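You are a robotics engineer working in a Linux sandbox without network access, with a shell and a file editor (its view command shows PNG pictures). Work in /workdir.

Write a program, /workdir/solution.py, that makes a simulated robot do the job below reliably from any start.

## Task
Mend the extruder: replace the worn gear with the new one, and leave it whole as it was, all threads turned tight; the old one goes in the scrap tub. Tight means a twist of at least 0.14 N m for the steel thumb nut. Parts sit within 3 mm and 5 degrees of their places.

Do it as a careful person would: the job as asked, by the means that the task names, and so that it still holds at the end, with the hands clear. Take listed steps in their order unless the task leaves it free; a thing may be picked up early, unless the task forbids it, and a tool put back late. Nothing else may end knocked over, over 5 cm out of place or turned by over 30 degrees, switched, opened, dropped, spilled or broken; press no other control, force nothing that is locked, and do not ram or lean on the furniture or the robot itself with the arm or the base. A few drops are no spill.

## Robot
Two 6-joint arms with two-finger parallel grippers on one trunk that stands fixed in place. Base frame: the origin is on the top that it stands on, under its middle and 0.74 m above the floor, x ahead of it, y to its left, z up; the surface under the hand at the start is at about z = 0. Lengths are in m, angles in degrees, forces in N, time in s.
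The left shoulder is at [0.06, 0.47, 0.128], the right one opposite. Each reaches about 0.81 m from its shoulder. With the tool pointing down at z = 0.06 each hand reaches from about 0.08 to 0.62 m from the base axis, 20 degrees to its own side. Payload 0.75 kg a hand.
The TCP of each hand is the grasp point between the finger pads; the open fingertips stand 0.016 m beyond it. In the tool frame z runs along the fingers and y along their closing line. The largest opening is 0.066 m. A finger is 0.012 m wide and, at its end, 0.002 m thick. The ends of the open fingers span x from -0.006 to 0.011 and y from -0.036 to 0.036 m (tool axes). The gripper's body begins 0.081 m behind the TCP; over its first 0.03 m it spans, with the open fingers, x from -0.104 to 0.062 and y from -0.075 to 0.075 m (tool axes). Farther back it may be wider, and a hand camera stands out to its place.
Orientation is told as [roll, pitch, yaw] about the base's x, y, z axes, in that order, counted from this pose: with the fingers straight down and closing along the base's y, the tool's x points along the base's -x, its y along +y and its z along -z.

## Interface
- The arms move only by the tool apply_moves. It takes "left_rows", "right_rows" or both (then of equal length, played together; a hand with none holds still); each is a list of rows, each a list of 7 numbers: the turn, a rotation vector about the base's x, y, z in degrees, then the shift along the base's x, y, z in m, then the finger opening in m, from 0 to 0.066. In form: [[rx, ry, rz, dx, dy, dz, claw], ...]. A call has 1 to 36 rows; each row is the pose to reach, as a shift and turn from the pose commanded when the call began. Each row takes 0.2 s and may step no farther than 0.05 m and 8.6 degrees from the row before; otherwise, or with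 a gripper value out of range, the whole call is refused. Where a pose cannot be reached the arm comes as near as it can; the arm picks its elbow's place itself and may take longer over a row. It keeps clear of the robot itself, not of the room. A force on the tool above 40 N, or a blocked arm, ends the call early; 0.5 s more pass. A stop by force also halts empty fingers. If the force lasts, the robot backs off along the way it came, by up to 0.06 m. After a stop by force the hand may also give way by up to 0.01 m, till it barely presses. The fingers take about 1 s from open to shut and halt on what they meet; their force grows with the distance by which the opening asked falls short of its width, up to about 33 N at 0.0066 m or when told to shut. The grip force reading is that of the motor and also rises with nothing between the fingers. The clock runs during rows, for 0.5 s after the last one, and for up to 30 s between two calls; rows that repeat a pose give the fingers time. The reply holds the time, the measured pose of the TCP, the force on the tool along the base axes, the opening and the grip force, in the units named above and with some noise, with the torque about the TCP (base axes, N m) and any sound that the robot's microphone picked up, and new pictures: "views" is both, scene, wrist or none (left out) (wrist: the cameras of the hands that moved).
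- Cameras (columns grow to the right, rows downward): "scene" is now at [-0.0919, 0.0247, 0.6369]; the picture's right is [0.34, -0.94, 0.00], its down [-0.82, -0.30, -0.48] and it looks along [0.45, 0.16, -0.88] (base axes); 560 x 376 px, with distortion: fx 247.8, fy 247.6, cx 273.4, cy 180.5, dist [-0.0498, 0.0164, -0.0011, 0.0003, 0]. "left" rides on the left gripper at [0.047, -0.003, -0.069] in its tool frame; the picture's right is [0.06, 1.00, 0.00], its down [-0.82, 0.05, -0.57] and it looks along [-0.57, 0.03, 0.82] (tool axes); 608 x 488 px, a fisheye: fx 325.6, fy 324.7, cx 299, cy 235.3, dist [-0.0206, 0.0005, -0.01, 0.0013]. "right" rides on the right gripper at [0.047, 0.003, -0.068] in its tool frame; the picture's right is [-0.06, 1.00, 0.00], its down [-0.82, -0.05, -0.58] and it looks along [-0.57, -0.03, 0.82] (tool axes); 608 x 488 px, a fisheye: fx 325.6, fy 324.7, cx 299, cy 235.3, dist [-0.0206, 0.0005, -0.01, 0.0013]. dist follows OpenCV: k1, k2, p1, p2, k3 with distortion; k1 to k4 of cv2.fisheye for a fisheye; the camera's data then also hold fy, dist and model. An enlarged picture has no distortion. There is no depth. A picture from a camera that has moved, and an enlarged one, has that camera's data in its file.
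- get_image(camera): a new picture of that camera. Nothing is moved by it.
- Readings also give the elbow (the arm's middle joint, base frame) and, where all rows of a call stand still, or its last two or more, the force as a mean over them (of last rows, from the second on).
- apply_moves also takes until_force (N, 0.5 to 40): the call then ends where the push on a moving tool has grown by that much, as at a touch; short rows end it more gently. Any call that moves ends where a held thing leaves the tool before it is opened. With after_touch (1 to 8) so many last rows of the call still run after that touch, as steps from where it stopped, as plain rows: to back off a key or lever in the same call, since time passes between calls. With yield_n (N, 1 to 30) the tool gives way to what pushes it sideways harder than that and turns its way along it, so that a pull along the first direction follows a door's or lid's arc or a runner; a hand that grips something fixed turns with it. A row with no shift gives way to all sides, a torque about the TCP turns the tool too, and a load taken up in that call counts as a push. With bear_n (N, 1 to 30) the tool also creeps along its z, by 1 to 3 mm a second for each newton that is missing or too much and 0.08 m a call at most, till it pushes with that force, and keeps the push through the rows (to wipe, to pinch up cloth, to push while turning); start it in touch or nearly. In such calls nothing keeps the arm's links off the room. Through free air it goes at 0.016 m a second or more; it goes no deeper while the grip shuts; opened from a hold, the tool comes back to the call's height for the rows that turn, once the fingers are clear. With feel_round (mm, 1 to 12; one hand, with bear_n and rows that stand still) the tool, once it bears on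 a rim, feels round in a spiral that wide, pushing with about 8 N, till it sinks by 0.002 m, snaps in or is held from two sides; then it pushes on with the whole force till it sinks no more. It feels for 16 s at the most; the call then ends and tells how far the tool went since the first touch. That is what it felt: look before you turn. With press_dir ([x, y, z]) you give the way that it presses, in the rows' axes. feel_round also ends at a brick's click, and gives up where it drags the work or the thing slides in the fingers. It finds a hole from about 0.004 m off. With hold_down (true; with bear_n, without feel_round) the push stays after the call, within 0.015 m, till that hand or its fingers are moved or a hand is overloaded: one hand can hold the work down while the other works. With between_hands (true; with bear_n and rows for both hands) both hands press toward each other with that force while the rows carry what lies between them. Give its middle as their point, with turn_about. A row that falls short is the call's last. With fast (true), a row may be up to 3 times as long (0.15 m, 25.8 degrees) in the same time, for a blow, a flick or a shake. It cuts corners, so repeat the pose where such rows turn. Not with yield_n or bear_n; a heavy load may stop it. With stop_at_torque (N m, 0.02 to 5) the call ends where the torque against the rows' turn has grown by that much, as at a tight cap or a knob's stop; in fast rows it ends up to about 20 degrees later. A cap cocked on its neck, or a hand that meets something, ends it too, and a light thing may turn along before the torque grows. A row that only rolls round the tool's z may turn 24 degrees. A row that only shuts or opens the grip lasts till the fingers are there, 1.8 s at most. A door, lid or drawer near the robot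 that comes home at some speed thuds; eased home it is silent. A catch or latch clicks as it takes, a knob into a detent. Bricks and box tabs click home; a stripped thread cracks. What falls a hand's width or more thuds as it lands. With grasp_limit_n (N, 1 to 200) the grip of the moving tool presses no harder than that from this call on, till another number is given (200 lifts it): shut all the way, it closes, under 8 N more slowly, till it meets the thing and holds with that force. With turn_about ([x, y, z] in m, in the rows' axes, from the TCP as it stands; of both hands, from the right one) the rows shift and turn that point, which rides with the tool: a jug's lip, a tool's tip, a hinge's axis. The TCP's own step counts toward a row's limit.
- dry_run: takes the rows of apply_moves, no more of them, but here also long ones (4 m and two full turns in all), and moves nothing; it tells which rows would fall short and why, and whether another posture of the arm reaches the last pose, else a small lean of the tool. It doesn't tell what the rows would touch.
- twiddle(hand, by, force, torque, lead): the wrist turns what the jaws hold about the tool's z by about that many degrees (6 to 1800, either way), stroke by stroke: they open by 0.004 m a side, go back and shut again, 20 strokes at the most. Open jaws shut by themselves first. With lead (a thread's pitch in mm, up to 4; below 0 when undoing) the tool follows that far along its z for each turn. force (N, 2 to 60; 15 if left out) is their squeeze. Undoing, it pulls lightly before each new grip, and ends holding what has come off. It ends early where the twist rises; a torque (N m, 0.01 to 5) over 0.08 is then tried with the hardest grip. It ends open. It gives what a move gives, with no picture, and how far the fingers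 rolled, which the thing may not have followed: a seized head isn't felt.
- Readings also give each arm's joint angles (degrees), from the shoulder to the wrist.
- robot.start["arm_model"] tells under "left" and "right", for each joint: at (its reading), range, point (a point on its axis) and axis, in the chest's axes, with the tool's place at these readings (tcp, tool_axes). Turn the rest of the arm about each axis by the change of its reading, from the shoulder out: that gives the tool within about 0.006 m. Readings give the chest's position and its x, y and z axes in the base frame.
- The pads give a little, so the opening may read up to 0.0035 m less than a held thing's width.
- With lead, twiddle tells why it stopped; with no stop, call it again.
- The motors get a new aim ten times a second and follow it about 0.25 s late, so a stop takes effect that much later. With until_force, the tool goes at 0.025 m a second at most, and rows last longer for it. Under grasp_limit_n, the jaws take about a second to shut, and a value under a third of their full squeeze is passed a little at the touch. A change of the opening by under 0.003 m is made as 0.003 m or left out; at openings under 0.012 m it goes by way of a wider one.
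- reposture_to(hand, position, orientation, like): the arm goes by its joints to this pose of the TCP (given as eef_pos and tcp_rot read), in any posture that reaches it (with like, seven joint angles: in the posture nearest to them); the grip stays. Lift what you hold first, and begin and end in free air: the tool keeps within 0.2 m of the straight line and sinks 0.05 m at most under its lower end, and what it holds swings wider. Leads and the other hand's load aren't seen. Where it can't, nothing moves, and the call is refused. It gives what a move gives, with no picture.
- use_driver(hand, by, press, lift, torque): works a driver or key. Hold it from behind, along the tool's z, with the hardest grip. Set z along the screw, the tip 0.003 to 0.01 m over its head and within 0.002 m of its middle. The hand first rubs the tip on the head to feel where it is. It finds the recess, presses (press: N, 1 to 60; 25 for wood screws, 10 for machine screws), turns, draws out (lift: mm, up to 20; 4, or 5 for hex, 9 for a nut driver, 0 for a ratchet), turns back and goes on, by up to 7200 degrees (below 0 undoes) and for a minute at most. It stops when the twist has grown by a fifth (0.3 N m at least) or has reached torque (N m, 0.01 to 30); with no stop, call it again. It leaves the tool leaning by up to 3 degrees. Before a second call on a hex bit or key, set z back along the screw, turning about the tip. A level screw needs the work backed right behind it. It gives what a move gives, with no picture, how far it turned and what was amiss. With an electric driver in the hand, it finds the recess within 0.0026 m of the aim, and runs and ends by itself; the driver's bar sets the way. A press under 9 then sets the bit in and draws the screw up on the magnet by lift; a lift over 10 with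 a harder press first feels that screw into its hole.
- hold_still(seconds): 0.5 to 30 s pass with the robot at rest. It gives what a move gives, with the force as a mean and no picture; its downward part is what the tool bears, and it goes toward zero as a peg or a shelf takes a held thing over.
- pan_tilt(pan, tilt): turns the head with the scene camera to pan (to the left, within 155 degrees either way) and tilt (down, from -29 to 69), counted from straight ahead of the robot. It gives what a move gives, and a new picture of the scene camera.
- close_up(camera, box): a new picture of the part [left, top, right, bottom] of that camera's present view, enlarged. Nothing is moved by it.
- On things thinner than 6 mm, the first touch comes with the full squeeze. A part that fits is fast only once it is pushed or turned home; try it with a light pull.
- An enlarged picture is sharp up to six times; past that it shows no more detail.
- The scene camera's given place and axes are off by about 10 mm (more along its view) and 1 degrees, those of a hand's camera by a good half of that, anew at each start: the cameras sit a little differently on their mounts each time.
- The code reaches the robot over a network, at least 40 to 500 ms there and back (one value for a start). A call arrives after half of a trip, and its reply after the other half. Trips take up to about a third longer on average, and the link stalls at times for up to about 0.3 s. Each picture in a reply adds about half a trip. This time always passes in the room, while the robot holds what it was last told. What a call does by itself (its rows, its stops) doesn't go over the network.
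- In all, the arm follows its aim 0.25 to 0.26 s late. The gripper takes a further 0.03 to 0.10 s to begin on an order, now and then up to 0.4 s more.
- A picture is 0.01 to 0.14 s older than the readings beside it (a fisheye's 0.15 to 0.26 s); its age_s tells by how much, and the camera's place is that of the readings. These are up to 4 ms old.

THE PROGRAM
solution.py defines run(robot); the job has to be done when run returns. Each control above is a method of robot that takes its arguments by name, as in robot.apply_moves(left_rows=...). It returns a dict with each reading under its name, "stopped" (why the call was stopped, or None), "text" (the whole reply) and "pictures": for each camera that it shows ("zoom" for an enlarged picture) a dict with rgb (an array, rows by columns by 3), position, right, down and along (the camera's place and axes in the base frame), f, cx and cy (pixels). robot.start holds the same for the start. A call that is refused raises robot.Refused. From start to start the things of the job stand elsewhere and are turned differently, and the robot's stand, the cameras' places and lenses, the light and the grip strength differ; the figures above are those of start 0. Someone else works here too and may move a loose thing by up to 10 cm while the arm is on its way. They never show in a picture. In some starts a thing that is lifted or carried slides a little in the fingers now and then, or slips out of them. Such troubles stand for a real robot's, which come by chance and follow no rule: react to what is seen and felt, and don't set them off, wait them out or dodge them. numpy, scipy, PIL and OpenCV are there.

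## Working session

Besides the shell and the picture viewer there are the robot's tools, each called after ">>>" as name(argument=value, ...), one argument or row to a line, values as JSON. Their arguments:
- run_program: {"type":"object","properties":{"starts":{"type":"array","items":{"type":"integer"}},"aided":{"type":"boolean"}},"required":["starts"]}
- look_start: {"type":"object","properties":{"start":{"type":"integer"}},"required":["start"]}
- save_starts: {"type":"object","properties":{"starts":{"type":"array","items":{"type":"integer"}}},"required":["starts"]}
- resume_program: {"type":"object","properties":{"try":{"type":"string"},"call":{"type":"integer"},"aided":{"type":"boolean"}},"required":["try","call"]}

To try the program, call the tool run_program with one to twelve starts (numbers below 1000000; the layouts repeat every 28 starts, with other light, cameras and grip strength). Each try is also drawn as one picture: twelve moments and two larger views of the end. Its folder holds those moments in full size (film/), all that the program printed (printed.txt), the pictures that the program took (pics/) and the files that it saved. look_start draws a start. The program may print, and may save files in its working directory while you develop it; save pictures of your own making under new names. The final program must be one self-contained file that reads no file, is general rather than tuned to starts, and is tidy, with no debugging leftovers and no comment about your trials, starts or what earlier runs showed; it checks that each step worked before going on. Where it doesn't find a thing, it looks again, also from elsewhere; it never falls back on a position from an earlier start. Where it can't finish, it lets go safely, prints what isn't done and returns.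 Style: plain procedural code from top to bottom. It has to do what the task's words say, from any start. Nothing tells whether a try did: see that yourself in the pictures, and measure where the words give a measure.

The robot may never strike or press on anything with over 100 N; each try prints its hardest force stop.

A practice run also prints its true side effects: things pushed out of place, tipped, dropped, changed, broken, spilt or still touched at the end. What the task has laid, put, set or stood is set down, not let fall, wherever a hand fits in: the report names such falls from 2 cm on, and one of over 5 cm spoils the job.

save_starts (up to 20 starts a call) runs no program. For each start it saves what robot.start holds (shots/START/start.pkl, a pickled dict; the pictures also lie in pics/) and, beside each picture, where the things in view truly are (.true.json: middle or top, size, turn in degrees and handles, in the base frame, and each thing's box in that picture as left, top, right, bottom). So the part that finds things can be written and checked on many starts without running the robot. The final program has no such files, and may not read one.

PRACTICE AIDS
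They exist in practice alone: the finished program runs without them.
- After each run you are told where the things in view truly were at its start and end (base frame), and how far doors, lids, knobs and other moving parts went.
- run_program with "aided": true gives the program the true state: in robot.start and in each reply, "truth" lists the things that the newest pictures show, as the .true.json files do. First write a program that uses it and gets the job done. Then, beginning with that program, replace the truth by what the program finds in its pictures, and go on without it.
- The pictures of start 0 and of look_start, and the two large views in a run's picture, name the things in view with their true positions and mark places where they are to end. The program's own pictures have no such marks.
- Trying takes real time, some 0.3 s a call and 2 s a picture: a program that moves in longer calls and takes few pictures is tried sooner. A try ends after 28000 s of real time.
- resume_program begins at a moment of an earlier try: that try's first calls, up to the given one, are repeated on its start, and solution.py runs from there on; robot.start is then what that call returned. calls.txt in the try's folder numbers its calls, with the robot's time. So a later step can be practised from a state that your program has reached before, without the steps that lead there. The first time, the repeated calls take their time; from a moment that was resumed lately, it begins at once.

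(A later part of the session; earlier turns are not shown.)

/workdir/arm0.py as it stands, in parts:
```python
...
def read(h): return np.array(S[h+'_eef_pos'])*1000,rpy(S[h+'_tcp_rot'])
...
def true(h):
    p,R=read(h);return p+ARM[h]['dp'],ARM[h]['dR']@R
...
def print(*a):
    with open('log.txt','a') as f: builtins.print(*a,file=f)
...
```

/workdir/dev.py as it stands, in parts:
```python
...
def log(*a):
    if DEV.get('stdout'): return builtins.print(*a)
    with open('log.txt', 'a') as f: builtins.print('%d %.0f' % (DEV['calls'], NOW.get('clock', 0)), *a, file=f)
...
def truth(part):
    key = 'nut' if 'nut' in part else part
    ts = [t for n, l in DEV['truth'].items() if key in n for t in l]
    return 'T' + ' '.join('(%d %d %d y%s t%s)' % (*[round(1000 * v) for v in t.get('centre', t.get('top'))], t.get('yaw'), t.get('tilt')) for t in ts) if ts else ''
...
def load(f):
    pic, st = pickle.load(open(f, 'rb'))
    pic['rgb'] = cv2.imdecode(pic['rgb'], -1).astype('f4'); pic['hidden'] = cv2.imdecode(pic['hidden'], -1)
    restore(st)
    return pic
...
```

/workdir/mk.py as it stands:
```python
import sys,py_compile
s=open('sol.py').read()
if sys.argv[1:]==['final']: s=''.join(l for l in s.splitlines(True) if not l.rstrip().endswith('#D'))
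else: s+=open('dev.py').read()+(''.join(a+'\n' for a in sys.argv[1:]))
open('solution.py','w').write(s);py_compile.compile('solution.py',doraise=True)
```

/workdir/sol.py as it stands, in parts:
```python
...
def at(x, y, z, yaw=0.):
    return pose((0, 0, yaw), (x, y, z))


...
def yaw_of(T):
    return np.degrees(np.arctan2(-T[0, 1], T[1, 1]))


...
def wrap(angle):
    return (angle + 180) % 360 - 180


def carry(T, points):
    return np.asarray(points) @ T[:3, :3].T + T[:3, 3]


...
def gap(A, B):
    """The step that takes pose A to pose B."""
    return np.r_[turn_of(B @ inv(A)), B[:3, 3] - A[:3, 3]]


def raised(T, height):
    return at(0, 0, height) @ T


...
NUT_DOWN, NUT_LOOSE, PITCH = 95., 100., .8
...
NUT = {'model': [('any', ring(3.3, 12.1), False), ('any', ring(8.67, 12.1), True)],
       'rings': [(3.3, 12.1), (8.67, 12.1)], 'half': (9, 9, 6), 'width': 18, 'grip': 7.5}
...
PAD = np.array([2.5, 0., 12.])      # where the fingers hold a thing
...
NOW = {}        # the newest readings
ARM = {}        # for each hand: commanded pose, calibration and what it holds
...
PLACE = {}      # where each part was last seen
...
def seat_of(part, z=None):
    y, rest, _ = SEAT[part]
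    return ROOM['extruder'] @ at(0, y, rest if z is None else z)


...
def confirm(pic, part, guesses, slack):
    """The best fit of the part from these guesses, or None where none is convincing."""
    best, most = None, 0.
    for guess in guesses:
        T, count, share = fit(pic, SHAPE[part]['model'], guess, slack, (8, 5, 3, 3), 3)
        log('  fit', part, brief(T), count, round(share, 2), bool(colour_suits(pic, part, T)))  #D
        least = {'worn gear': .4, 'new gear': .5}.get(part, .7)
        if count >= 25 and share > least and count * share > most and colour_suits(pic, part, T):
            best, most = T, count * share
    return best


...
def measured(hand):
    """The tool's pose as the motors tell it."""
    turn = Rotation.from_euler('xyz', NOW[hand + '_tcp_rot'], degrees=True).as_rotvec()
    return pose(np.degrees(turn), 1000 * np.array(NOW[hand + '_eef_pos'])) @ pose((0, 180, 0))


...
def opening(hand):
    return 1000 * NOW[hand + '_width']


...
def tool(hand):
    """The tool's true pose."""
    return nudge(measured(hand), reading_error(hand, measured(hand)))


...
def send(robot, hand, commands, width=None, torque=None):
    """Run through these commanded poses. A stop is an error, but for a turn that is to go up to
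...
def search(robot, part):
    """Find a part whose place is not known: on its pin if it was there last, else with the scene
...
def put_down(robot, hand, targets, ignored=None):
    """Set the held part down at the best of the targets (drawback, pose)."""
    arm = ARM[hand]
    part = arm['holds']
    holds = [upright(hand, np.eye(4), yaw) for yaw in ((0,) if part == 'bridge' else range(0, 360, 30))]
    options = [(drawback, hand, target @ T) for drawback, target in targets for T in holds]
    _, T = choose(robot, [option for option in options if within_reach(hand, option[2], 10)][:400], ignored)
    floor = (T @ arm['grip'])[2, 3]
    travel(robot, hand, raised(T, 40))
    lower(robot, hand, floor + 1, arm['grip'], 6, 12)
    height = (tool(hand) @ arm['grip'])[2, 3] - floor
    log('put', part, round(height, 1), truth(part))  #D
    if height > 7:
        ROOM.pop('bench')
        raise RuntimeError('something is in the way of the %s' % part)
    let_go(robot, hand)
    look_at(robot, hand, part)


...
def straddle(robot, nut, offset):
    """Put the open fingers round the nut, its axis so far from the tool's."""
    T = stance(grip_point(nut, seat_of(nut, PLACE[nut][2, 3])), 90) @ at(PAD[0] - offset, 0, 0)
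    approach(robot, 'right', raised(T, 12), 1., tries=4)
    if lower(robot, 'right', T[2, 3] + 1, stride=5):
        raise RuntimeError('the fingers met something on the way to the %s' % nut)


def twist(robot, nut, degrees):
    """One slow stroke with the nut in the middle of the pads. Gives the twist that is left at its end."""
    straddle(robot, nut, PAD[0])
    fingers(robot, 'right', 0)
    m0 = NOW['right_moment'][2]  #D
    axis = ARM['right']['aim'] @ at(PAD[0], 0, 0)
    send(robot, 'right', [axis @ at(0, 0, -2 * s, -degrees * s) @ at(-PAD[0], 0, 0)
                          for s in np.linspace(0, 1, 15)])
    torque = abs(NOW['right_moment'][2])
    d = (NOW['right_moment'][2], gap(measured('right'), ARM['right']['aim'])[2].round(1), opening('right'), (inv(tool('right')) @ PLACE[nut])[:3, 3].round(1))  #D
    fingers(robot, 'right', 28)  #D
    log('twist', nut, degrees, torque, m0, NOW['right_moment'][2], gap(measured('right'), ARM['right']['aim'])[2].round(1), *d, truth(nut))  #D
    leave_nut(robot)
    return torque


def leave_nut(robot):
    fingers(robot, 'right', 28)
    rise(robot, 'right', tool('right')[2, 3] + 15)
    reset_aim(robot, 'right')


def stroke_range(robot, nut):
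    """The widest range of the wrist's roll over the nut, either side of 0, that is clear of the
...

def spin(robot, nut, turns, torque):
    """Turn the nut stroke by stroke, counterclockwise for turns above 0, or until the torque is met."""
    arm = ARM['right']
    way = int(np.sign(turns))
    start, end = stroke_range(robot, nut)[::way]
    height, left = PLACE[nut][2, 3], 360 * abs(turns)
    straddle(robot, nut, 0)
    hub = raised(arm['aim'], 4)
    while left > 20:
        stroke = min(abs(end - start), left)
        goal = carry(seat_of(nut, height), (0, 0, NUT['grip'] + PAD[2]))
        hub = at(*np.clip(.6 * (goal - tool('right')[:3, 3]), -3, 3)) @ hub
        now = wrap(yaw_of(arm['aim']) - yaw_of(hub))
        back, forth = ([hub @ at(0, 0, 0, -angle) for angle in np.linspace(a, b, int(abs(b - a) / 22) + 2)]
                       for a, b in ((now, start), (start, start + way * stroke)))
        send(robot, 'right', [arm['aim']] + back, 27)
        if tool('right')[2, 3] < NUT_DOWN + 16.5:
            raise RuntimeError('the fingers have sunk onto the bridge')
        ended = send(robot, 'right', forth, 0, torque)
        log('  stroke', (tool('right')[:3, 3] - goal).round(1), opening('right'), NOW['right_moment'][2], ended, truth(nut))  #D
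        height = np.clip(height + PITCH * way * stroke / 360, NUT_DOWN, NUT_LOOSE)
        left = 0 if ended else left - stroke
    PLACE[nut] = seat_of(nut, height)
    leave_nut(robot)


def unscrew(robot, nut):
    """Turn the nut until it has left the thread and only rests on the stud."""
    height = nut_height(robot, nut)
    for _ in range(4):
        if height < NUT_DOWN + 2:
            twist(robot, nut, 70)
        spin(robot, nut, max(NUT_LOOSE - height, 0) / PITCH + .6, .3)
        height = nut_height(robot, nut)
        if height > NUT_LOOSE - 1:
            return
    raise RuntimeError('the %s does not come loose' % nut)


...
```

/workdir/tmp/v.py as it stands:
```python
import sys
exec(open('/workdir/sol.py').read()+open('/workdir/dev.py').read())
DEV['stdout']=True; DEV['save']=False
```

```bash
cd /workdir && cat > ed.py <<'EOF'
s=open('/workdir/sol.py').read()
def rep(a,b,n=1):
    global s
    assert s.count(a)==n,(s.count(a),a)
    s=s.replace(a,b)
def cut(a,b,new):
    global s
    i=s.index(a); j=s.index(b,i) if b else len(s)
    s=s[:i]+new+s[j:]
def done(): open('/workdir/sol.py','w').write(s)
EOF
python3 - <<'EOF'
exec(open('/workdir/ed.py').read())
rep("{'worn gear': .4, 'new gear': .5}.get(part, .7)","{'worn gear': .38, 'new gear': .5, 'bridge': .7}.get(part, .58)")
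cut('def spin','def unscrew','''def rolled(hub, start, end):
    return [hub @ at(0, 0, 0, -angle) for angle in np.linspace(start, end, int(abs(end - start) / 22) + 2)]


def spin(robot, nut, turns, torque):
    """Turn the nut stroke by stroke, counterclockwise for turns above 0, or until the torque is met."""
    arm = ARM['right']
    way = int(np.sign(turns))
    start, end = stroke_range(robot, nut)[::way]
    height, left = PLACE[nut][2, 3], 360 * abs(turns)
    straddle(robot, nut, 0)
    hub = raised(arm['aim'], 4)
    while left > 20:
        send(robot, 'right', [arm['aim']] + rolled(hub, wrap(yaw_of(arm['aim']) - yaw_of(hub)), start), 28)
        miss = carry(seat_of(nut, height), (0, 0, NUT['grip'] + PAD[2])) - tool('right')[:3, 3]
        if norm(miss[:2]) > 4 or tool('right')[2, 3] < NUT_DOWN + 16.5:
            raise RuntimeError('the fingers have drifted off the %s' % nut)
        hub = at(*np.clip(.5 * miss, -2, 2)) @ hub
        stroke = min(abs(end - start), left)
        ended = send(robot, 'right', rolled(hub, start, start + way * stroke), 0, torque)
        log('  stroke', -miss.round(1), (tool('right')[:3, 3] - seat_of(nut)[:3, 3])[:2].round(1), opening('right'), ended, truth(nut))  #D
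        height = np.clip(height + PITCH * way * stroke / 360, NUT_DOWN, NUT_LOOSE)
        left = 0 if ended or opening('right') < 13 else left - stroke
    PLACE[nut] = seat_of(nut, height)
    leave_nut(robot)


''')
rep("spin(robot, nut, max(NUT_LOOSE - height, 0) / PITCH + .6, .3)","spin(robot, nut, max((NUT_LOOSE - height) / PITCH + .3, .6), .3)")
rep("    if height > 7:\n","    if height > (15 if ignored else 9):\n")
rep('''    m0 = NOW['right_moment'][2]  #D
''','')
cut("    d = (NOW['right_moment'][2]","    leave_nut(robot)\n    return torque","""    log('twist', nut, degrees, torque, gap(measured('right'), ARM['right']['aim'])[2].round(1), opening('right'), truth(nut))  #D
""")
done()
EOF
python3 mk.py
```

```text
(no output)
```

>>> run_program(
  starts=[67,45,72,78,62,59,61,68],
  aided=true,
)

```text
start 67: the program ran to its end; ended at 1197 s after 716 calls; force stops 0; side effects: none; picture: runs/031_start67/film.png
truly, at the start (base frame, m): new gear middle [0.02, -0.279, 0.019], turned -113.0 degrees; gear bridge middle [0.095, -0.12, 0.09], turned -90.0 degrees; steel thumb nut middle [0.095, -0.066, 0.101], turned -90.0 degrees; steel thumb nut middle [0.095, -0.174, 0.101], turned -90.0 degrees; worn gear middle [0.095, -0.128, 0.062], turned -90.0 degrees; scrap tub top [0.095, 0.15, 0.004], turned -90.0 degrees; leaflet middle [0.264, -0.142, 0.142], turned -90.0 degrees; gear holder middle [-0.007, -0.271, 0.009], turned -99.0 degrees
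truly, at the end (base frame, m): new gear middle [0.095, -0.127, 0.062], turned -121.0 degrees; gear bridge middle [0.095, -0.119, 0.09], turned -91.0 degrees; steel thumb nut middle [0.095, -0.066, 0.101], turned 90.0 degrees; steel thumb nut middle [0.095, -0.174, 0.101], turned 25.0 degrees; worn gear middle [0.093, 0.149, 0.018], turned -92.0 degrees; scrap tub top [0.095, 0.15, 0.004], turned -90.0 degrees; leaflet middle [0.264, -0.142, 0.142], turned -90.0 degrees; scrap tub middle [0.095, 0.15, 0.015], turned -90.0 degrees; gear holder middle [-0.007, -0.271, 0.009], turned -99.0 degrees
The gear is replaced and both nuts are tight.

start 45: the program ran to its end; ended at 1313 s after 932 calls; force stops 0; side effects: none; picture: runs/031_start45/film.png
truly, at the start (base frame, m): new gear middle [0.17, -0.364, 0.014], turned -137.0 degrees; gear bridge middle [0.095, -0.12, 0.09], turned -90.0 degrees; steel thumb nut middle [0.095, -0.066, 0.101], turned -90.0 degrees; steel thumb nut middle [0.095, -0.174, 0.101], turned -90.0 degrees; worn gear middle [0.095, -0.128, 0.062], turned -90.0 degrees; scrap tub top [0.095, 0.15, 0.004], turned -90.0 degrees; leaflet middle [0.252, -0.087, 0.142], turned -94.0 degrees; gear holder middle [0.105, -0.31, 0.009], turned -90.0 degrees
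truly, at the end (base frame, m): new gear middle [0.095, -0.128, 0.062], turned -139.0 degrees; gear bridge middle [0.096, -0.12, 0.09], turned -90.0 degrees; steel thumb nut middle [0.095, -0.066, 0.101], turned -142.0 degrees; steel thumb nut middle [0.095, -0.174, 0.101], turned -86.0 degrees; worn gear middle [0.094, 0.146, 0.018], turned -91.0 degrees; scrap tub top [0.095, 0.15, 0.004], turned -90.0 degrees; gear holder middle [0.105, -0.31, 0.009], turned -90.0 degrees; leaflet middle [0.252, -0.087, 0.142], turned -94.0 degrees; scrap tub middle [0.095, 0.15, 0.015], turned -90.0 degrees
The gear is replaced and both nuts are tight.

start 72: the program ran to its end; ended at 1322 s after 759 calls; force stops 0; side effects: none; picture: runs/031_start72/film.png
truly, at the start (base frame, m): new gear middle [0.093, -0.339, 0.014], turned -177.0 degrees; gear bridge middle [0.095, -0.02, 0.09], turned -90.0 degrees; steel thumb nut middle [0.095, 0.034, 0.101], turned -90.0 degrees; steel thumb nut middle [0.095, -0.074, 0.101], turned -90.0 degrees; worn gear middle [0.095, -0.028, 0.062], turned -90.0 degrees; scrap tub top [0.095, 0.25, 0.004], turned -90.0 degrees; leaflet middle [0.26, 0.031, 0.142], turned -87.0 degrees; gear holder middle [0.105, -0.21, 0.009], turned -90.0 degrees
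truly, at the end (base frame, m): new gear middle [0.095, -0.028, 0.062], turned -158.0 degrees; gear bridge middle [0.095, -0.02, 0.09], turned -90.0 degrees; steel thumb nut middle [0.095, 0.034, 0.101], turned 103.0 degrees; steel thumb nut middle [0.095, -0.074, 0.101], turned -6.0 degrees; worn gear middle [0.089, 0.247, 0.018], turned -90.0 degrees; scrap tub top [0.095, 0.25, 0.004], turned -90.0 degrees; scrap tub middle [0.095, 0.25, 0.015], turned -90.0 degrees; gear holder middle [0.105, -0.21, 0.009], turned -90.0 degrees; leaflet middle [0.26, 0.031, 0.142], turned -87.0 degrees
The gear is replaced and both nuts are tight.

start 78: the program ran to its end; ended at 1439 s after 841 calls; force stops 0; side effects: none; picture: runs/031_start78/film.png
truly, at the start (base frame, m): new gear middle [0.056, -0.335, 0.014], turned -26.0 degrees; gear bridge middle [0.095, -0.02, 0.09], turned -90.0 degrees; steel thumb nut middle [0.095, 0.034, 0.101], turned -90.0 degrees; steel thumb nut middle [0.095, -0.074, 0.101], turned -90.0 degrees; worn gear middle [0.095, -0.028, 0.062], turned -90.0 degrees; scrap tub top [0.095, 0.25, 0.004], turned -90.0 degrees; leaflet middle [0.258, -0.073, 0.142], turned -91.0 degrees; gear holder middle [0.105, -0.21, 0.009], turned -90.0 degrees
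truly, at the end (base frame, m): new gear middle [0.095, -0.028, 0.062], turned -28.0 degrees; gear bridge middle [0.095, -0.019, 0.09], turned -90.0 degrees; steel thumb nut middle [0.095, 0.034, 0.101], turned -84.0 degrees; steel thumb nut middle [0.095, -0.074, 0.101], turned -18.0 degrees; worn gear middle [0.091, 0.247, 0.018], turned -89.0 degrees; scrap tub top [0.095, 0.25, 0.004], turned -90.0 degrees; scrap tub middle [0.095, 0.25, 0.015], turned -90.0 degrees; leaflet middle [0.258, -0.073, 0.142], turned -91.0 degrees; gear holder middle [0.105, -0.21, 0.009], turned -90.0 degrees
The gear is replaced and both nuts are tight.

start 62: the program ran to its end; ended at 1265 s after 723 calls; force stops 0; side effects: none; picture: runs/031_start62/film.png
truly, at the start (base frame, m): new gear middle [0.012, -0.198, 0.014], turned 32.0 degrees; gear bridge middle [0.095, -0.07, 0.09], turned -90.0 degrees; steel thumb nut middle [0.095, -0.016, 0.101], turned -90.0 degrees; steel thumb nut middle [0.095, -0.124, 0.101], turned -90.0 degrees; worn gear middle [0.095, -0.078, 0.062], turned -90.0 degrees; scrap tub top [0.123, 0.075, 0.004], turned -95.0 degrees; leaflet middle [0.264, -0.07, 0.142], turned -90.0 degrees; gear holder middle [0.105, -0.26, 0.009], turned -90.0 degrees
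truly, at the end (base frame, m): new gear middle [0.095, -0.078, 0.062], turned 22.0 degrees; gear bridge middle [0.096, -0.069, 0.09], turned -90.0 degrees; steel thumb nut middle [0.095, -0.016, 0.101], turned 17.0 degrees; steel thumb nut middle [0.095, -0.124, 0.101], turned 11.0 degrees; worn gear middle [0.124, 0.077, 0.018], turned -94.0 degrees; scrap tub top [0.123, 0.075, 0.004], turned -95.0 degrees; gear holder middle [0.105, -0.26, 0.009], turned -90.0 degrees; leaflet middle [0.264, -0.07, 0.142], turned -90.0 degrees; scrap tub middle [0.123, 0.075, 0.015], turned -95.0 degrees
The gear is replaced and both nuts are tight.

start 59: the program ran to its end; ended at 1393 s after 856 calls; force stops 0; side effects: none; picture: runs/031_start59/film.png
truly, at the start (base frame, m): new gear middle [0.061, 0.115, 0.014], turned 78.0 degrees; gear bridge middle [0.095, -0.02, 0.09], turned -90.0 degrees; steel thumb nut middle [0.095, 0.034, 0.101], turned -90.0 degrees; steel thumb nut middle [0.095, -0.074, 0.101], turned -90.0 degrees; worn gear middle [0.095, -0.028, 0.062], turned -90.0 degrees; scrap tub top [0.095, 0.25, 0.004], turned -90.0 degrees; leaflet middle [0.258, 0.021, 0.142], turned -90.0 degrees; scrap tub middle [0.095, 0.25, 0.015], turned -90.0 degrees
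truly, at the end (base frame, m): new gear middle [0.095, -0.028, 0.062], turned 89.0 degrees; gear bridge middle [0.095, -0.02, 0.09], turned -90.0 degrees; steel thumb nut middle [0.095, 0.034, 0.101], turned 87.0 degrees; steel thumb nut middle [0.095, -0.074, 0.101], turned 60.0 degrees; worn gear middle [0.086, 0.248, 0.018], turned -89.0 degrees; scrap tub top [0.095, 0.25, 0.004], turned -90.0 degrees; scrap tub middle [0.095, 0.25, 0.015], turned -90.0 degrees; gear holder middle [0.105, -0.21, 0.009], turned -90.0 degrees; leaflet middle [0.258, 0.021, 0.142], turned -90.0 degrees
The gear is replaced and both nuts are tight.

start 61: the program ran to its end; ended at 1250 s after 709 calls; force stops 1, the hardest at 40 N; side effects: none; picture: runs/031_start61/film.png
truly, at the start (base frame, m): new gear middle [0.12, -0.272, 0.014], turned 93.0 degrees; gear bridge middle [0.095, -0.12, 0.09], turned -90.0 degrees; steel thumb nut middle [0.095, -0.066, 0.101], turned -90.0 degrees; steel thumb nut middle [0.095, -0.174, 0.101], turned -90.0 degrees; worn gear middle [0.095, -0.128, 0.062], turned -90.0 degrees; scrap tub top [0.095, 0.15, 0.004], turned -90.0 degrees; leaflet middle [0.264, -0.146, 0.142], turned -92.0 degrees; gear holder middle [0.105, -0.31, 0.009], turned -90.0 degrees
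truly, at the end (base frame, m): new gear middle [0.095, -0.128, 0.062], turned 112.0 degrees; gear bridge middle [0.095, -0.12, 0.09], turned -90.0 degrees; steel thumb nut middle [0.095, -0.066, 0.101], turned -161.0 degrees; steel thumb nut middle [0.095, -0.174, 0.101], turned 5.0 degrees; worn gear middle [0.095, 0.148, 0.018], turned -89.0 degrees; scrap tub top [0.095, 0.15, 0.004], turned -90.0 degrees; leaflet middle [0.264, -0.146, 0.142], turned -92.0 degrees; gear holder middle [0.104, -0.313, 0.009], turned -92.0 degrees; scrap tub middle [0.095, 0.15, 0.015], turned -90.0 degrees
The gear is replaced and both nuts are tight.

start 68: the program ran to its end; ended at 1453 s after 775 calls; force stops 0; side effects: none; picture: runs/031_start68/film.png
truly, at the start (base frame, m): new gear middle [0.106, -0.287, 0.019], turned -9.0 degrees; gear bridge middle [0.095, -0.02, 0.09], turned -90.0 degrees; steel thumb nut middle [0.095, 0.034, 0.101], turned -90.0 degrees; steel thumb nut middle [0.095, -0.074, 0.101], turned -90.0 degrees; worn gear middle [0.095, -0.028, 0.062], turned -90.0 degrees; scrap tub top [0.095, 0.25, 0.004], turned -90.0 degrees
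truly, at the end (base frame, m): new gear middle [0.095, -0.028, 0.062], turned 0.0 degrees; gear bridge middle [0.095, -0.02, 0.09], turned -90.0 degrees; steel thumb nut middle [0.095, 0.034, 0.101], turned 173.0 degrees; steel thumb nut middle [0.095, -0.074, 0.101], turned 50.0 degrees; worn gear middle [0.095, 0.249, 0.018], turned -91.0 degrees; scrap tub top [0.095, 0.25, 0.004], turned -90.0 degrees; scrap tub middle [0.095, 0.25, 0.015], turned -90.0 degrees; gear holder middle [0.11, -0.252, 0.009], turned -61.0 degrees; leaflet middle [0.258, 0.028, 0.142], turned -93.0 degrees
The gear is replaced and both nuts are tight.
```

```bash
cd /workdir; python3 sm.py 031 6; python3 - <<'EOF'
import glob,re,numpy as np
for f in sorted(glob.glob('/workdir/runs/031*/log.txt')):
    v=np.array([[float(x) for x in re.search(r'stroke \[(.*?)\]',l)[1].split()] for l in open(f) if '  stroke' in l])
    print(f[14:26],len(v),'xy max',np.linalg.norm(v[:,:2],axis=1).max().round(1),'z',v[:,2].min(),v[:,2].max())
EOF
```

```text
== 031_start45 932 1313 END real 1075 grip ['24.1'] past ['22>28 n6', '20>27 n6']
  thread 0 0 0 0 0 seat 0.4 0.5 0.6 -0.6 -0.4 put 0.4 0.3 0.3 0.3 3.2 maxF 18.2
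== 031_start59 856 1393 END real 1124 grip ['23.1'] past ['23>28 n10', '21>43 n13']
  thread 0 0 0 0 0 seat 0.9 -0.5 0.7 -1.6 -1.1 put 0.8 1.0 0.3 2.8 0.2 maxF 15.8
== 031_start61 709 1250 END real 1004 grip ['33.0'] past ['32>38 n6', '29>36 n6']
  thread 0 0 0 0 0 seat 0.3 0.5 0.3 0.0 -0.1 put 0.6 0.1 0.5 1.4 1.6 maxF 18.5
   3 6   TEXT ['stopped in row 3 (left hand): the force on the tool passed its limit at 40 N (the readings are from after the stop)']
   3 7 TROUBLE look_over bench stopped in row 3 (left hand): the force on the tool passed its limit at 40 N (the readings are from after the stop) 
== 031_start62 723 1265 END real 992 grip ['25.6'] past ['23>30 n7', '27>32 n6']
  thread 0 0 0 0 0 seat 0.4 0.5 0.2 -0.6 -0.7 put -0.1 2.5 1.5 1.7 -0.0 maxF 18.6
== 031_start67 716 1197 END real 955 grip ['33.8'] past ['24>31 n6', '31>36 n6']
  thread 0 0 0 0 0 seat 9.1 0.7 1.0 0.7 -1.3 -0.5 put 3.9 5.4 6.1 2.0 2.4 maxF 18.6
== 031_start68 775 1453 END real 1152 grip ['27.2'] past ['25>30 n7', '24>29 n6']
  thread 0 0 0 0 0 seat 0.6 0.6 0.2 -0.2 0.2 put 1.1 0.9 0.2 0.7 0.7 maxF 19.1
   346 618 TROUBLE mount bearing the bearing has been moved T(-13 -175 4 y-90.0 t0)
== 031_start72 759 1321 END real 1039 grip ['33.1'] past ['28>36 n6', '31>40 n6']
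  thread 0 0 0 0 0 seat 0.2 0.4 0.6 -0.2 1.7 put 0.7 2.8 3.7 1.3 3.1 maxF 17.8
== 031_start78 841 1439 END real 1145 grip ['31.5'] past ['25>32 n6', '28>35 n7']
  thread 0 0 0 0 0 seat 0.3 0.5 0.2 0.3 -0.2 put 0.2 -1.3 -0.0 -0.0 0.4 maxF 16.4
   456 696 TROUBLE mount bridge the bridge is not where it was T(-72 -308 5 y-91.0 t0)
031_start45/ 35 xy max 3.0 z -1.9 1.7
031_start59/ 36 xy max 2.5 z -2.9 2.5
031_start61/ 35 xy max 2.7 z -1.9 1.9
031_start62/ 42 xy max 3.2 z -1.7 1.7
031_start67/ 40 xy max 3.6 z -1.6 1.8
031_start68/ 35 xy max 1.0 z -3.5 2.8
031_start72/ 39 xy max 2.7 z -2.4 1.9
031_start78/ 34 xy max 1.8 z -1.7 2.1
```

```bash
cd /workdir && grep "  stroke" runs/031_start67/log.txt | cut -c1-70 | head -24; head -12 runs/031_start61/log.txt | cut -c1-200; grep "twist left" runs/031_start59/log.txt | cut -c1-120; python3 - <<'EOF'
import json,pickle,glob
for f in glob.glob('/workdir/shots/12/**/*.true.json',recursive=True):
    for t in json.load(open(f)) if isinstance(json.load(open(f)),list) else json.load(open(f))['things']:
        if 'holder' in t['name']: print(f,t)
EOF
head -c 1500 runs/031_start61/calls.txt | head -5; ls runs/031_start61/pics | head
```

```text
47 58   stroke [ 0.7 -3.5  0.7] [-1.1 -1.6] 16.400000000000002 False T
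49 65   stroke [ 0.6 -0.3  1. ] [-1.1 -0.8] 16.8 False T(95 -66 101 y-
51 72   stroke [ 0.1 -0.2  0.1] [-0.7 -0.7] 16.7 False T(95 -66 101 y-
53 79   stroke [ 0.2 -0.1 -0.4] [-0.8 -0.5] 16.5 False T(95 -66 101 y-
55 86   stroke [ 0.6 -0.4 -0.7] [-1.  -0.9] 16.8 False T(95 -66 101 y-
57 93   stroke [-0.9 -0.1 -1.2] [-0.3  0.2] 16.7 False T(95 -66 101 y-
59 100   stroke [ 0.2 -0.1 -1.3] [-0.9 -0.8] 16.7 False T(95 -66 101 y
61 108   stroke [-0.4 -0.3 -1.6] [-0.7 -0.4] 16.8 False T(95 -66 101 y
63 114   stroke [ 0.4 -0.6 -1.6] [-0.9 -0.2] 16.5 False T(95 -66 101 y
127 201   stroke [ 0.8 -0.4  0.9] [-1.1  0.5] 16.5 False T(95 -66 101 
129 206   stroke [-0.1 -0.1  0.6] [-0.6  0. ] 16.8 False T(95 -66 102 
131 212   stroke [-0.5 -0.1 -0.3] [-0.6  0. ] 16.7 False T(95 -66 102 
133 217   stroke [-0.1  0.1 -0.5] [-0.6  0.1] 16.7 False T(95 -66 102 
135 223   stroke [ 0.8 -0.3 -0.9] [-1.2  0.4] 16.8 False T(95 -66 103 
137 229   stroke [-0.2 -0.8 -1. ] [-0.5 -0.1] 16.7 False T(95 -66 103 
139 234   stroke [-0.4  0.3 -1.3] [-0.6 -0.1] 16.7 False T(95 -66 103 
141 240   stroke [ 0.3 -0.1 -1.3] [-0.8  0.1] 16.8 False T(95 -66 104 
143 245   stroke [ 0.9 -0.1 -1.3] [-1.3  0.5] 16.5 False T(95 -66 104 
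145 251   stroke [-0.   0.2 -1. ] [-0.3  0.1] 16.7 False T(95 -66 105 
147 257   stroke [ 0.1  0.4 -1. ] [-0.6  0. ] 16.8 False T(95 -66 105 
149 262   stroke [-0.7 -0.1 -1.5] [-0.1 -0.2] 16.5 False T(95 -66 105 
151 268   stroke [ 0.2 -0.7 -1.5] [-0.3  0. ] 16.7 False T(95 -66 106 
153 274   stroke [-0.1 -0.7 -0.9] [-0.4  0. ] 16.7 False T(95 -66 106 
155 278   stroke [ 0.5 -0.1 -0.9] [0.3 0.1] 16.5 False T(95 -66 106 y-
0 0 ==== STAGE look_over bench real 0
3 6   TEXT ['stopped in row 3 (left hand): the force on the tool passed its limit at 40 N (the readings are from after the stop); the commanded pose is now the measured one']
3 7 TROUBLE look_over bench stopped in row 3 (left hand): the force on the tool passed its limit at 40 N (the readings are from after the stop); the commanded pose is now the measured one 
11 17 extruder (92.5 -125.9 -17.3 y-0.5 t0.5) 296 0.85
13 17 tub (92.5 143.5 30.0 y-0.0 t0.0) T(95 150 4 y-90.0 tNone) (95 150 15 y-90.0 t0)
13 17 leaflet (264.9 -155.1 0.0 y-2.3 t0.0) 213 T(264 -146 142 y-92.0 t0)
14 17   fit new gear (116.0 -278.9 -1.7 y0.4 t0.4) 241 0.92 True
14 17 search new gear (116.0 -278.9 -1.7 y0.4 t0.4) (115.5 -278.2 0.0 y0.4 t0.4) T(120 -272 14 y93.0 t0)
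14 17 ==== STAGE take_off right nut real 14
17 28 mount right 146 0.56 [-0.43 -0.4  -0.76  4.81  2.29 -2.93]
17 28 bearings right 381 0.95 change [ 0.53  0.83 -6.52 -5.5  -5.08 -0.05]
20 31 bearings right 366 0.93 change [ 0.02 -0.16  0.01 -0.04  0.07  0.24]
111 183 twist left nut 70 0.02 0.4 16.6 T(95 34 101 y-21.0 t0) (56 -157 6 y110.0 t0)
712 1131 twist left nut -60 0.1 -1.0 16.8 T(95 34 101 y109.0 t0) (95 -74 101 y59.0 t0)
725 1155 twist left nut -70 0.11 -1.0 16.6 T(95 34 101 y108.0 t0) (95 -74 101 y59.0 t0)
737 1177 twist left nut -80 0.11 -0.7 16.8 T(95 34 101 y107.0 t0) (95 -74 101 y59.0 t0)
748 1196 twist left nut -90 0.1 -0.6 16.9 T(95 34 101 y105.0 t0) (95 -74 101 y59.0 t0)
757 1212 twist left nut -60 0.06 -0.8 16.9 T(95 34 101 y104.0 t0) (95 -74 101 y59.0 t0)
770 1235 twist left nut -70 0.12 -1.0 16.6 T(95 34 101 y104.0 t0) (95 -74 101 y60.0 t0)
781 1253 twist left nut -80 0.13 -1.0 16.8 T(95 34 101 y88.0 t0) (95 -74 101 y60.0 t0)
791 1272 twist left nut -90 0.15 -0.8 16.6 T(95 34 101 y88.0 t0) (95 -74 101 y60.0 t0)
802 1293 twist left nut -60 0.16 -1.4 16.9 T(95 34 101 y88.0 t0) (95 -74 101 y60.0 t0)
811 1308 twist left nut -70 0.09 -1.1 17.0 T(95 34 101 y88.0 t0) (95 -74 101 y60.0 t0)
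823 1332 twist left nut -80 0.14 -0.7 16.9 T(95 34 101 y87.0 t0) (95 -74 101 y60.0 t0)
835 1356 twist left nut -90 0.15 -0.9 16.6 T(95 34 101 y87.0 t0) (95 -74 101 y60.0 t0)
847 1380 twist left nut -60 0.14 -1.2 16.9 T(95 34 101 y87.0 t0) (95 -74 101 y60.0 t0)
1 4.5 s apply_moves
2 5.5 s reposture_to
3 6.8 s apply_moves
4 7.8 s apply_moves
5 8.8 s apply_moves
000_left.json
000_left.png
000_right.json
000_right.png
000_scene.json
000_scene.png
011_scene.json
011_scene.png
012_zoom.json
012_zoom.png
```

View /workdir/runs/031_start61/film.png

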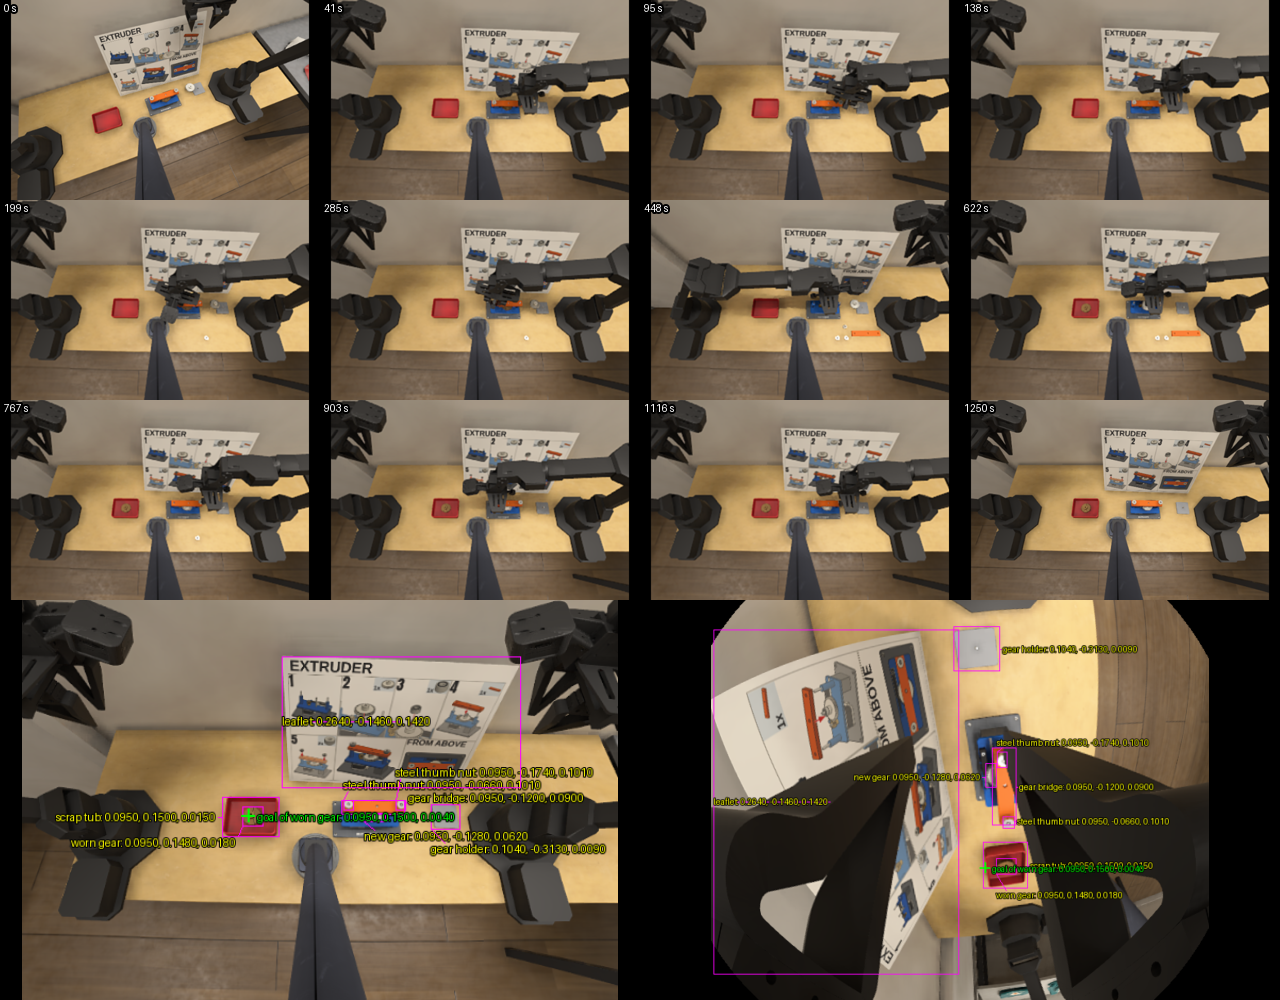

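```bash
cd /workdir && ls runs | sed -n '14,24p' | tr '\n' ' '; for r in 015 016 017; do echo "== $r"; f=$(ls -d runs/${r}_* | head -1); ls $f | grep -v '^k0\|^s0' | tr '\n' ' '; tail -n 28 $f/log.txt 2>/dev/null | cut -c1-170; done; cat runs/031_start61/pics/000_left.json | head -c 600
```

```text
014_start7 015_start7 016_start7 017_start7 018_start7 019_start35 019_start7 020_start7 021_start28 021_start41 021_start43 == 015
arm.pkl calls.txt film film.png log.txt nheld.pkl nheld.png nin.pkl nin.png nlook.pkl nlook.png nover.pkl nover.png pics printed.txt rdone.pkl rdone.png rheld.pkl rheld.png rin.pkl rin.png rlook.pkl rlook.png rover.pkl rover.png solution.py glide [ 0.15 -0.14] -0.86 [ 1.   0.  -0.3 -0.7  0.6  5.2]
glide [-0.04 -0.26] -0.66 [ 1.   0.  -0.3 -0.6  0.5  4.7]
held [87.    0.99  0.29] [-0.27 -0.08 18.49] [ 0.06 -0.01  0.01]
sight [291.     0.88   0.44] foot [ -0.4  -53.85 119.55] tilt [-0.18  1.81]
glide [-0.12 -0.41] -11.05 [ 1.   0.  -0.3 -0.6  0.5  4.7]
glide [-0.16 -0.68] -8.75 [ 0.8  0.1 -0.3  0.   0.4  4. ]
glide [ 0.63 -0.62] -5.75 [ 0.8  0.1 -0.3  0.6  1.   4. ]
glide [-0.49 -0.31] -4.45 [ 0.5  0.1 -0.3  1.   0.5  2.3]
glide [-0.3  -0.19] -1.55 [ 0.5  0.1 -0.3  1.1  0.3  2.3]
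glide [-0.02  0.03] -0.55 [ 0.5  0.1 -0.3  1.1  0.3  2.2]
held [88.    1.    0.29] [-0.4  -0.11 18.66] [ 0.11 -0.2   0.11]
sight [301.     0.9    0.45] foot [ -0.14 -53.67 108.94] tilt [-0.32  1.16]
ins 751.4 [ -0.3 -54.2 126. ] [ 0.1 -0.6] lag [ 0.5  0.1 -0.3  1.1  0.6  1.8] F [0.3, 0.6, 4.5] M [-0.25, 0.03, -0.03] w 0.0166 33.2 q6 -6.5
[ -0.14 -53.97 107.34] [([0.036, -0.189, 0.006], 166.0, 0), ([0.094, -0.073, 0.113], 171.0, 0)]
ins 752.5 [ -0.2 -54.  124.7] [ 0.1 -0.6] lag [ 0.5  0.1 -0.3  1.   0.4  1.1] F [-0.3, 1.6, 7.0] M [-0.29, 0.0, -0.02] w 0.0166 33.1 q6 -6.6
[ -0.04 -53.77 106.04] [([0.036, -0.189, 0.006], 166.0, 0), ([0.095, -0.073, 0.111], 171.0, 0)]
ins 753.5 [  0.2 -54.3 121.5] [ 0.1 -0.6] lag [ 0.5  0.1 -0.3  0.6  0.7  2.3] F [0.3, 0.9, 4.1] M [-0.26, 0.01, 0.01] w 0.0166 32.8 q6 -6.6
[  0.36 -54.07 102.84] [([0.036, -0.189, 0.006], 166.0, 0), ([0.095, -0.073, 0.108], 171.0, 0)]
ins 754.6 [  0.4 -54.2 120.3] [ 0.1 -0.7] lag [ 0.6  0.1 -0.2  0.4  0.6  1.5] F [0.2, -0.6, 5.4] M [-0.26, -0.02, 0.0] w 0.0166 33.2 q6 -6.6
[  0.57 -54.01 101.64] [([0.036, -0.189, 0.006], 166.0, 0), ([0.095, -0.074, 0.107], 171.0, 1)]
ins 755.9 [  0.2 -54.9 118.6] [ 0.1 -0.7] lag [ 0.6  0.1 -0.3  0.6  1.3 -0.8] F [0.5, 2.5, 13.6] M [-0.32, 0.02, -0.03] w 0.0166 33.2 q6 -6.6
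[  0.36 -54.71  99.94] [([0.036, -0.189, 0.006], 166.0, 0), ([0.095, -0.074, 0.106], 171.0, 0)]
ins 757.2 [  0.3 -55.  118.6] [ 0.2 -0.2] lag [ 0.1  0.2 -0.2  0.5  1.4 -4.8] F [-0.5, -1.2, 19.0] M [-0.41, 0.04, 0.0] w 0.0166 33.4 q6 -6.6
[  0.5  -54.64  99.94] [([0.036, -0.189, 0.006], 166.0, 0), ([0.095, -0.074, 0.106], 171.0, 0)]
held [84.    0.95  0.27] [-0.4  -0.12 18.71] [ 0.09 -0.01 -0.02]
sight [269.     0.87   0.4 ] foot [  0.44 -54.65 100.17] tilt [-0.46  0.68]
 759.7 [  0.3 -55.1 118.9] [ 0.1 -0.1] lag [ 0.1  0.2 -0.3  0.5  1.5 -4.8] F [-0.3, -0.6, -0.2] M [0.12, 0.13, -0.04] w 0.0267 0.1 q6 -6.6
[([0.036, -0.189, 0.006], 166.0, 0), ([0.095, -0.074, 0.106], 172.0, 0)]
== 016
arm.pkl calls.txt film film.png log.txt printed.txt solution.py turn3 803.7 [  0.4 -54.2 116.5] [-0.2 -1.2] lag [ 1.2 -0.1 -0.2 -1.   2.7  6.9] F [0.4, -2.5, 0.2] M [-0.1, 0.23, 0.0] w 0.0166 32.7 q6 159.6
109.16000000000003 [([0.095, -0.074, 0.103], -28.0, 0)] 
shut 811.2 [  0.3 -53.8 116.7] [ 0.  -1.1] lag [ 1.1  0.1  0.2 -0.4  2.   6.7] F [1.3, 1.0, -0.4] M [0.03, 0.12, -0.06] w 0.0166 33.3 q6 -160.0
turn4 814.9 [  0.1 -53.8 116.2] [-0.1 -1.1] lag [ 1.   0.  -0.3 -0.2  2.   6.5] F [0.9, 2.2, 1.0] M [-0.26, 0.24, -0.02] w 0.0166 32.9 q6 159.4
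108.45000000000003 [([0.095, -0.074, 0.102], 13.0, 0)] 
shut 822.6 [  0.5 -54.  116.1] [-0.1 -1.1] lag [ 1.1  0.   0.2 -0.4  2.1  6.5] F [-0.1, 1.8, 1.9] M [-0.13, 0.0, 0.01] w 0.0166 32.5 q6 -159.7
turn5 826.6 [  0.2 -53.9 115.5] [-0.1 -1. ] lag [ 0.9 -0.  -0.3 -0.1  2.   6.4] F [0.9, 2.2, 1.5] M [-0.25, 0.26, -0.05] w 0.0166 33.2 q6 159.8
107.74000000000004 [([0.095, -0.074, 0.101], 53.0, 0)] 
shut 834.3 [  0.3 -54.4 115.2] [-0.2 -1.2] lag [ 1.2 -0.1  0.1 -0.2  2.7  6.6] F [-0.6, -4.0, -0.3] M [0.23, 0.08, 0.0] w 0.0166 32.9 q6 -159.8
STOPPED stopped in row 14 (right hand): the torque grew by the amount asked; the commanded pose is now the measured one stopped in row 14 (right hand): the torque grew by
turn6 838.2 [ -1.9 -50.5 115. ] [-0.1 -0.1] lag [  0.    0.2 -16.4   2.   -1.2   6.1] F [-0.5, 1.5, -0.7] M [0.2, -0.07, -0.17] w 0.0159 33.5 q6 144.0
107.03000000000004 [([0.095, -0.074, 0.101], 140.0, 0)] stopped in row 14 (right hand): the torque grew by the amount asked; the commanded pose is now the measured one
0 144.6 -59.1 [0.03, 0.18, 0.17] [([0.095, -0.074, 0.101], 141.0, 0)] 
1 147.6 -62.1 [0.12, 0.1, 0.12] [([0.095, -0.074, 0.101], 140.0, 0)] 
2 151.4 -65.9 [0.04, 0.1, 0.02] [([0.095, -0.074, 0.101], 140.0, 0)] 
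3 153.2 -67.7 [-0.15, 0.18, 0.19] [([0.095, -0.074, 0.101], 140.0, 0)] 
4 155.7 -70.1 [0.4, 0.14, 0.27] [([0.095, -0.074, 0.101], 138.0, 0)] 
5 158.8 -73.2 [0.41, 0.11, 0.33] [([0.095, -0.074, 0.101], 136.0, 0)] 
6 161.8 -76.2 [0.42, 0.13, 0.34] [([0.095, -0.074, 0.101], 133.0, 0)] 
7 164.7 -79.0 [0.36, 0.03, 0.33] [([0.095, -0.074, 0.101], 131.0, 0)] 
8 167.9 -82.2 [0.41, 0.03, 0.37] [([0.095, -0.074, 0.101], 128.0, 0)] 
9 170.6 -84.8 [0.4, 0.15, 0.38] [([0.095, -0.074, 0.101], 126.0, 0)] 
10 174.0 -88.4 [0.11, -0.12, 0.2] [([0.095, -0.074, 0.101], 125.0, 0)] 
11 174.2 -88.6 [0.18, -0.02, 0.15] [([0.095, -0.074, 0.101], 125.0, 0)] right hand out of reach, approached as far as the arm can: row 1 (row 1: joint 6 at its end (1 is 
12 174.4 -89.4 [-0.13, -0.21, 0.17] [([0.095, -0.074, 0.101], 125.0, 0)] right hand out of reach, approached as far as the arm can: row 3 (row 3: joint 6 at its end (1 is
13 174.5 -90.2 [-0.17, -0.2, 0.15] [([0.095, -0.074, 0.101], 125.0, 0)] 
14 174.7 -91.1 [-0.12, -0.17, 0.15] [([0.095, -0.074, 0.101], 125.0, 0)] 
15 174.8 -91.9 [-0.13, -0.26, 0.12] [([0.095, -0.074, 0.101], 125.0, 0)] right hand out of reach, approached as far as the arm can: row 3 (row 3: joint 6 at its end (1 is
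== 017
calls.txt film film.png log.txt printed.txt solution.py -159.8 [54.0] 0.0166
0 15.9 [0.0, 0.19, -0.01] [0.4, 1.2, 2.0] [  0.7 -53.6 115.3] 0.0166 [-122.0] 
1 22.2 [-0.09, 0.14, 0.05] [0.5, 0.6, 1.6] [  0.8 -53.7 115.3] 0.0166 [-128.0] 
2 27.8 [-0.03, 0.22, -0.01] [0.6, 1.8, 1.8] [  0.8 -53.7 115.3] 0.0166 [-133.0] 
3 33.9 [-0.03, 0.15, 0.07] [0.4, 1.0, 1.4] [  0.8 -53.7 115.3] 0.0166 [-140.0] 
4 40.1 [0.07, 0.12, -0.01] [1.2, 1.1, 0.9] [  0.8 -53.7 115.3] 0.0166 [-146.0] 
5 46.0 [0.04, 0.19, 0.03] [0.3, 1.1, 0.6] [  0.9 -53.8 115.3] 0.0166 [-152.0] 
6 52.1 [0.27, 0.17, 0.03] [0.9, -1.4, -0.3] [  0.9 -53.8 115.3] 0.0166 [-158.0] 
7 58.0 [-0.03, 0.09, -0.01] [-0.1, 0.6, 0.7] [  0.9 -53.8 115.3] 0.0166 [-164.0] 
8 64.6 [0.25, 0.18, 0.03] [0.8, -1.7, -0.4] [  0.8 -53.9 115.2] 0.0166 [-170.0] 
9 70.4 [0.2, 0.11, 0.01] [0.8, -0.9, -0.7] [  0.8 -53.9 115.2] 0.0166 [-176.0] 
10 76.1 [0.17, 0.13, 0.03] [0.2, -1.5, -0.2] [  0.8 -53.9 115.2] 0.0166 [179.0] 
11 82.0 [0.22, 0.09, 0.02] [-0.4, -0.8, 0.4] [  0.8 -54.  115.2] 0.0166 [173.0] 
12 88.2 [0.15, 0.11, 0.06] [0.6, -1.2, -1.2] [  0.8 -54.  115.2] 0.0166 [167.0] 
13 93.9 [0.19, 0.12, 0.09] [0.1, -0.7, -0.5] [  0.8 -54.  115.2] 0.0166 [161.0] 
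14 99.9 [0.28, 0.1, 0.14] [0.7, -1.7, 0.5] [  0.7 -54.1 115.2] 0.0166 [156.0] 
15 105.7 [-0.07, 0.12, 0.15] [0.5, 0.3, -0.4] [  0.6 -54.  115.2] 0.0166 [151.0] 
16 111.9 [0.04, 0.11, 0.14] [0.6, -1.4, -0.5] [  0.4 -54.  115.3] 0.0166 [149.0] 
17 117.7 [0.02, 0.13, 0.15] [-0.2, -0.7, 0.2] [  0.5 -54.1 115.3] 0.0166 [149.0] 
18 123.7 [0.02, 0.07, 0.14] [-0.2, -0.5, 0.3] [ -0.4 -53.8 115. ] 0.0166 [148.0] 
19 129.2 [0.03, 0.16, 0.21] [0.3, 0.5, 0.1] [ -0.8 -53.4 115. ] 0.0166 [147.0] 
20 135.1 [0.35, 0.03, 0.29] [-0.2, -6.0, 0.5] [ -0.8 -52.9 115.2] 0.0166 [144.0] 
21 141.2 [0.21, 0.09, 0.22] [-0.3, 2.8, 0.9] [ -0.9 -52.5 115.2] 0.0166 [141.0] 
22 147.5 [-0.07, 0.1, 0.2] [0.3, -2.3, -0.1] [ -1.1 -51.7 115.1] 0.0166 [140.0] 
23 153.3 [0.38, 0.07, 0.22] [0.6, 1.1, 0.4] [ -1.2 -50.8 115.1] 0.0163 [140.0] 
24 159.2 [0.42, 0.1, 0.27] [0.1, -0.8, -2.6] [ -1.  -50.3 115. ] 0.0163 [139.0] 
25 165.0 [0.28, 0.12, 0.28] [0.0, 3.6, -1.2] [ -1.1 -49.2 115.3] 0.0159 [139.0] 
{"position": [0.2242, 0.4673, 0.34], "right": [-0.0604, 0.9978, -0.0287], "down": [0.4602, 0.0533, 0.8862], "along": [0.8858, 0.0403, -0.4624], "f": 325.6, "cx": 299.0, "cy": 235.3, "fy": 324.7, "dist": [-0.0206, 0.0005, -0.01, 0.0013], "model": "fisheye", "age_s": 0.223}
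```

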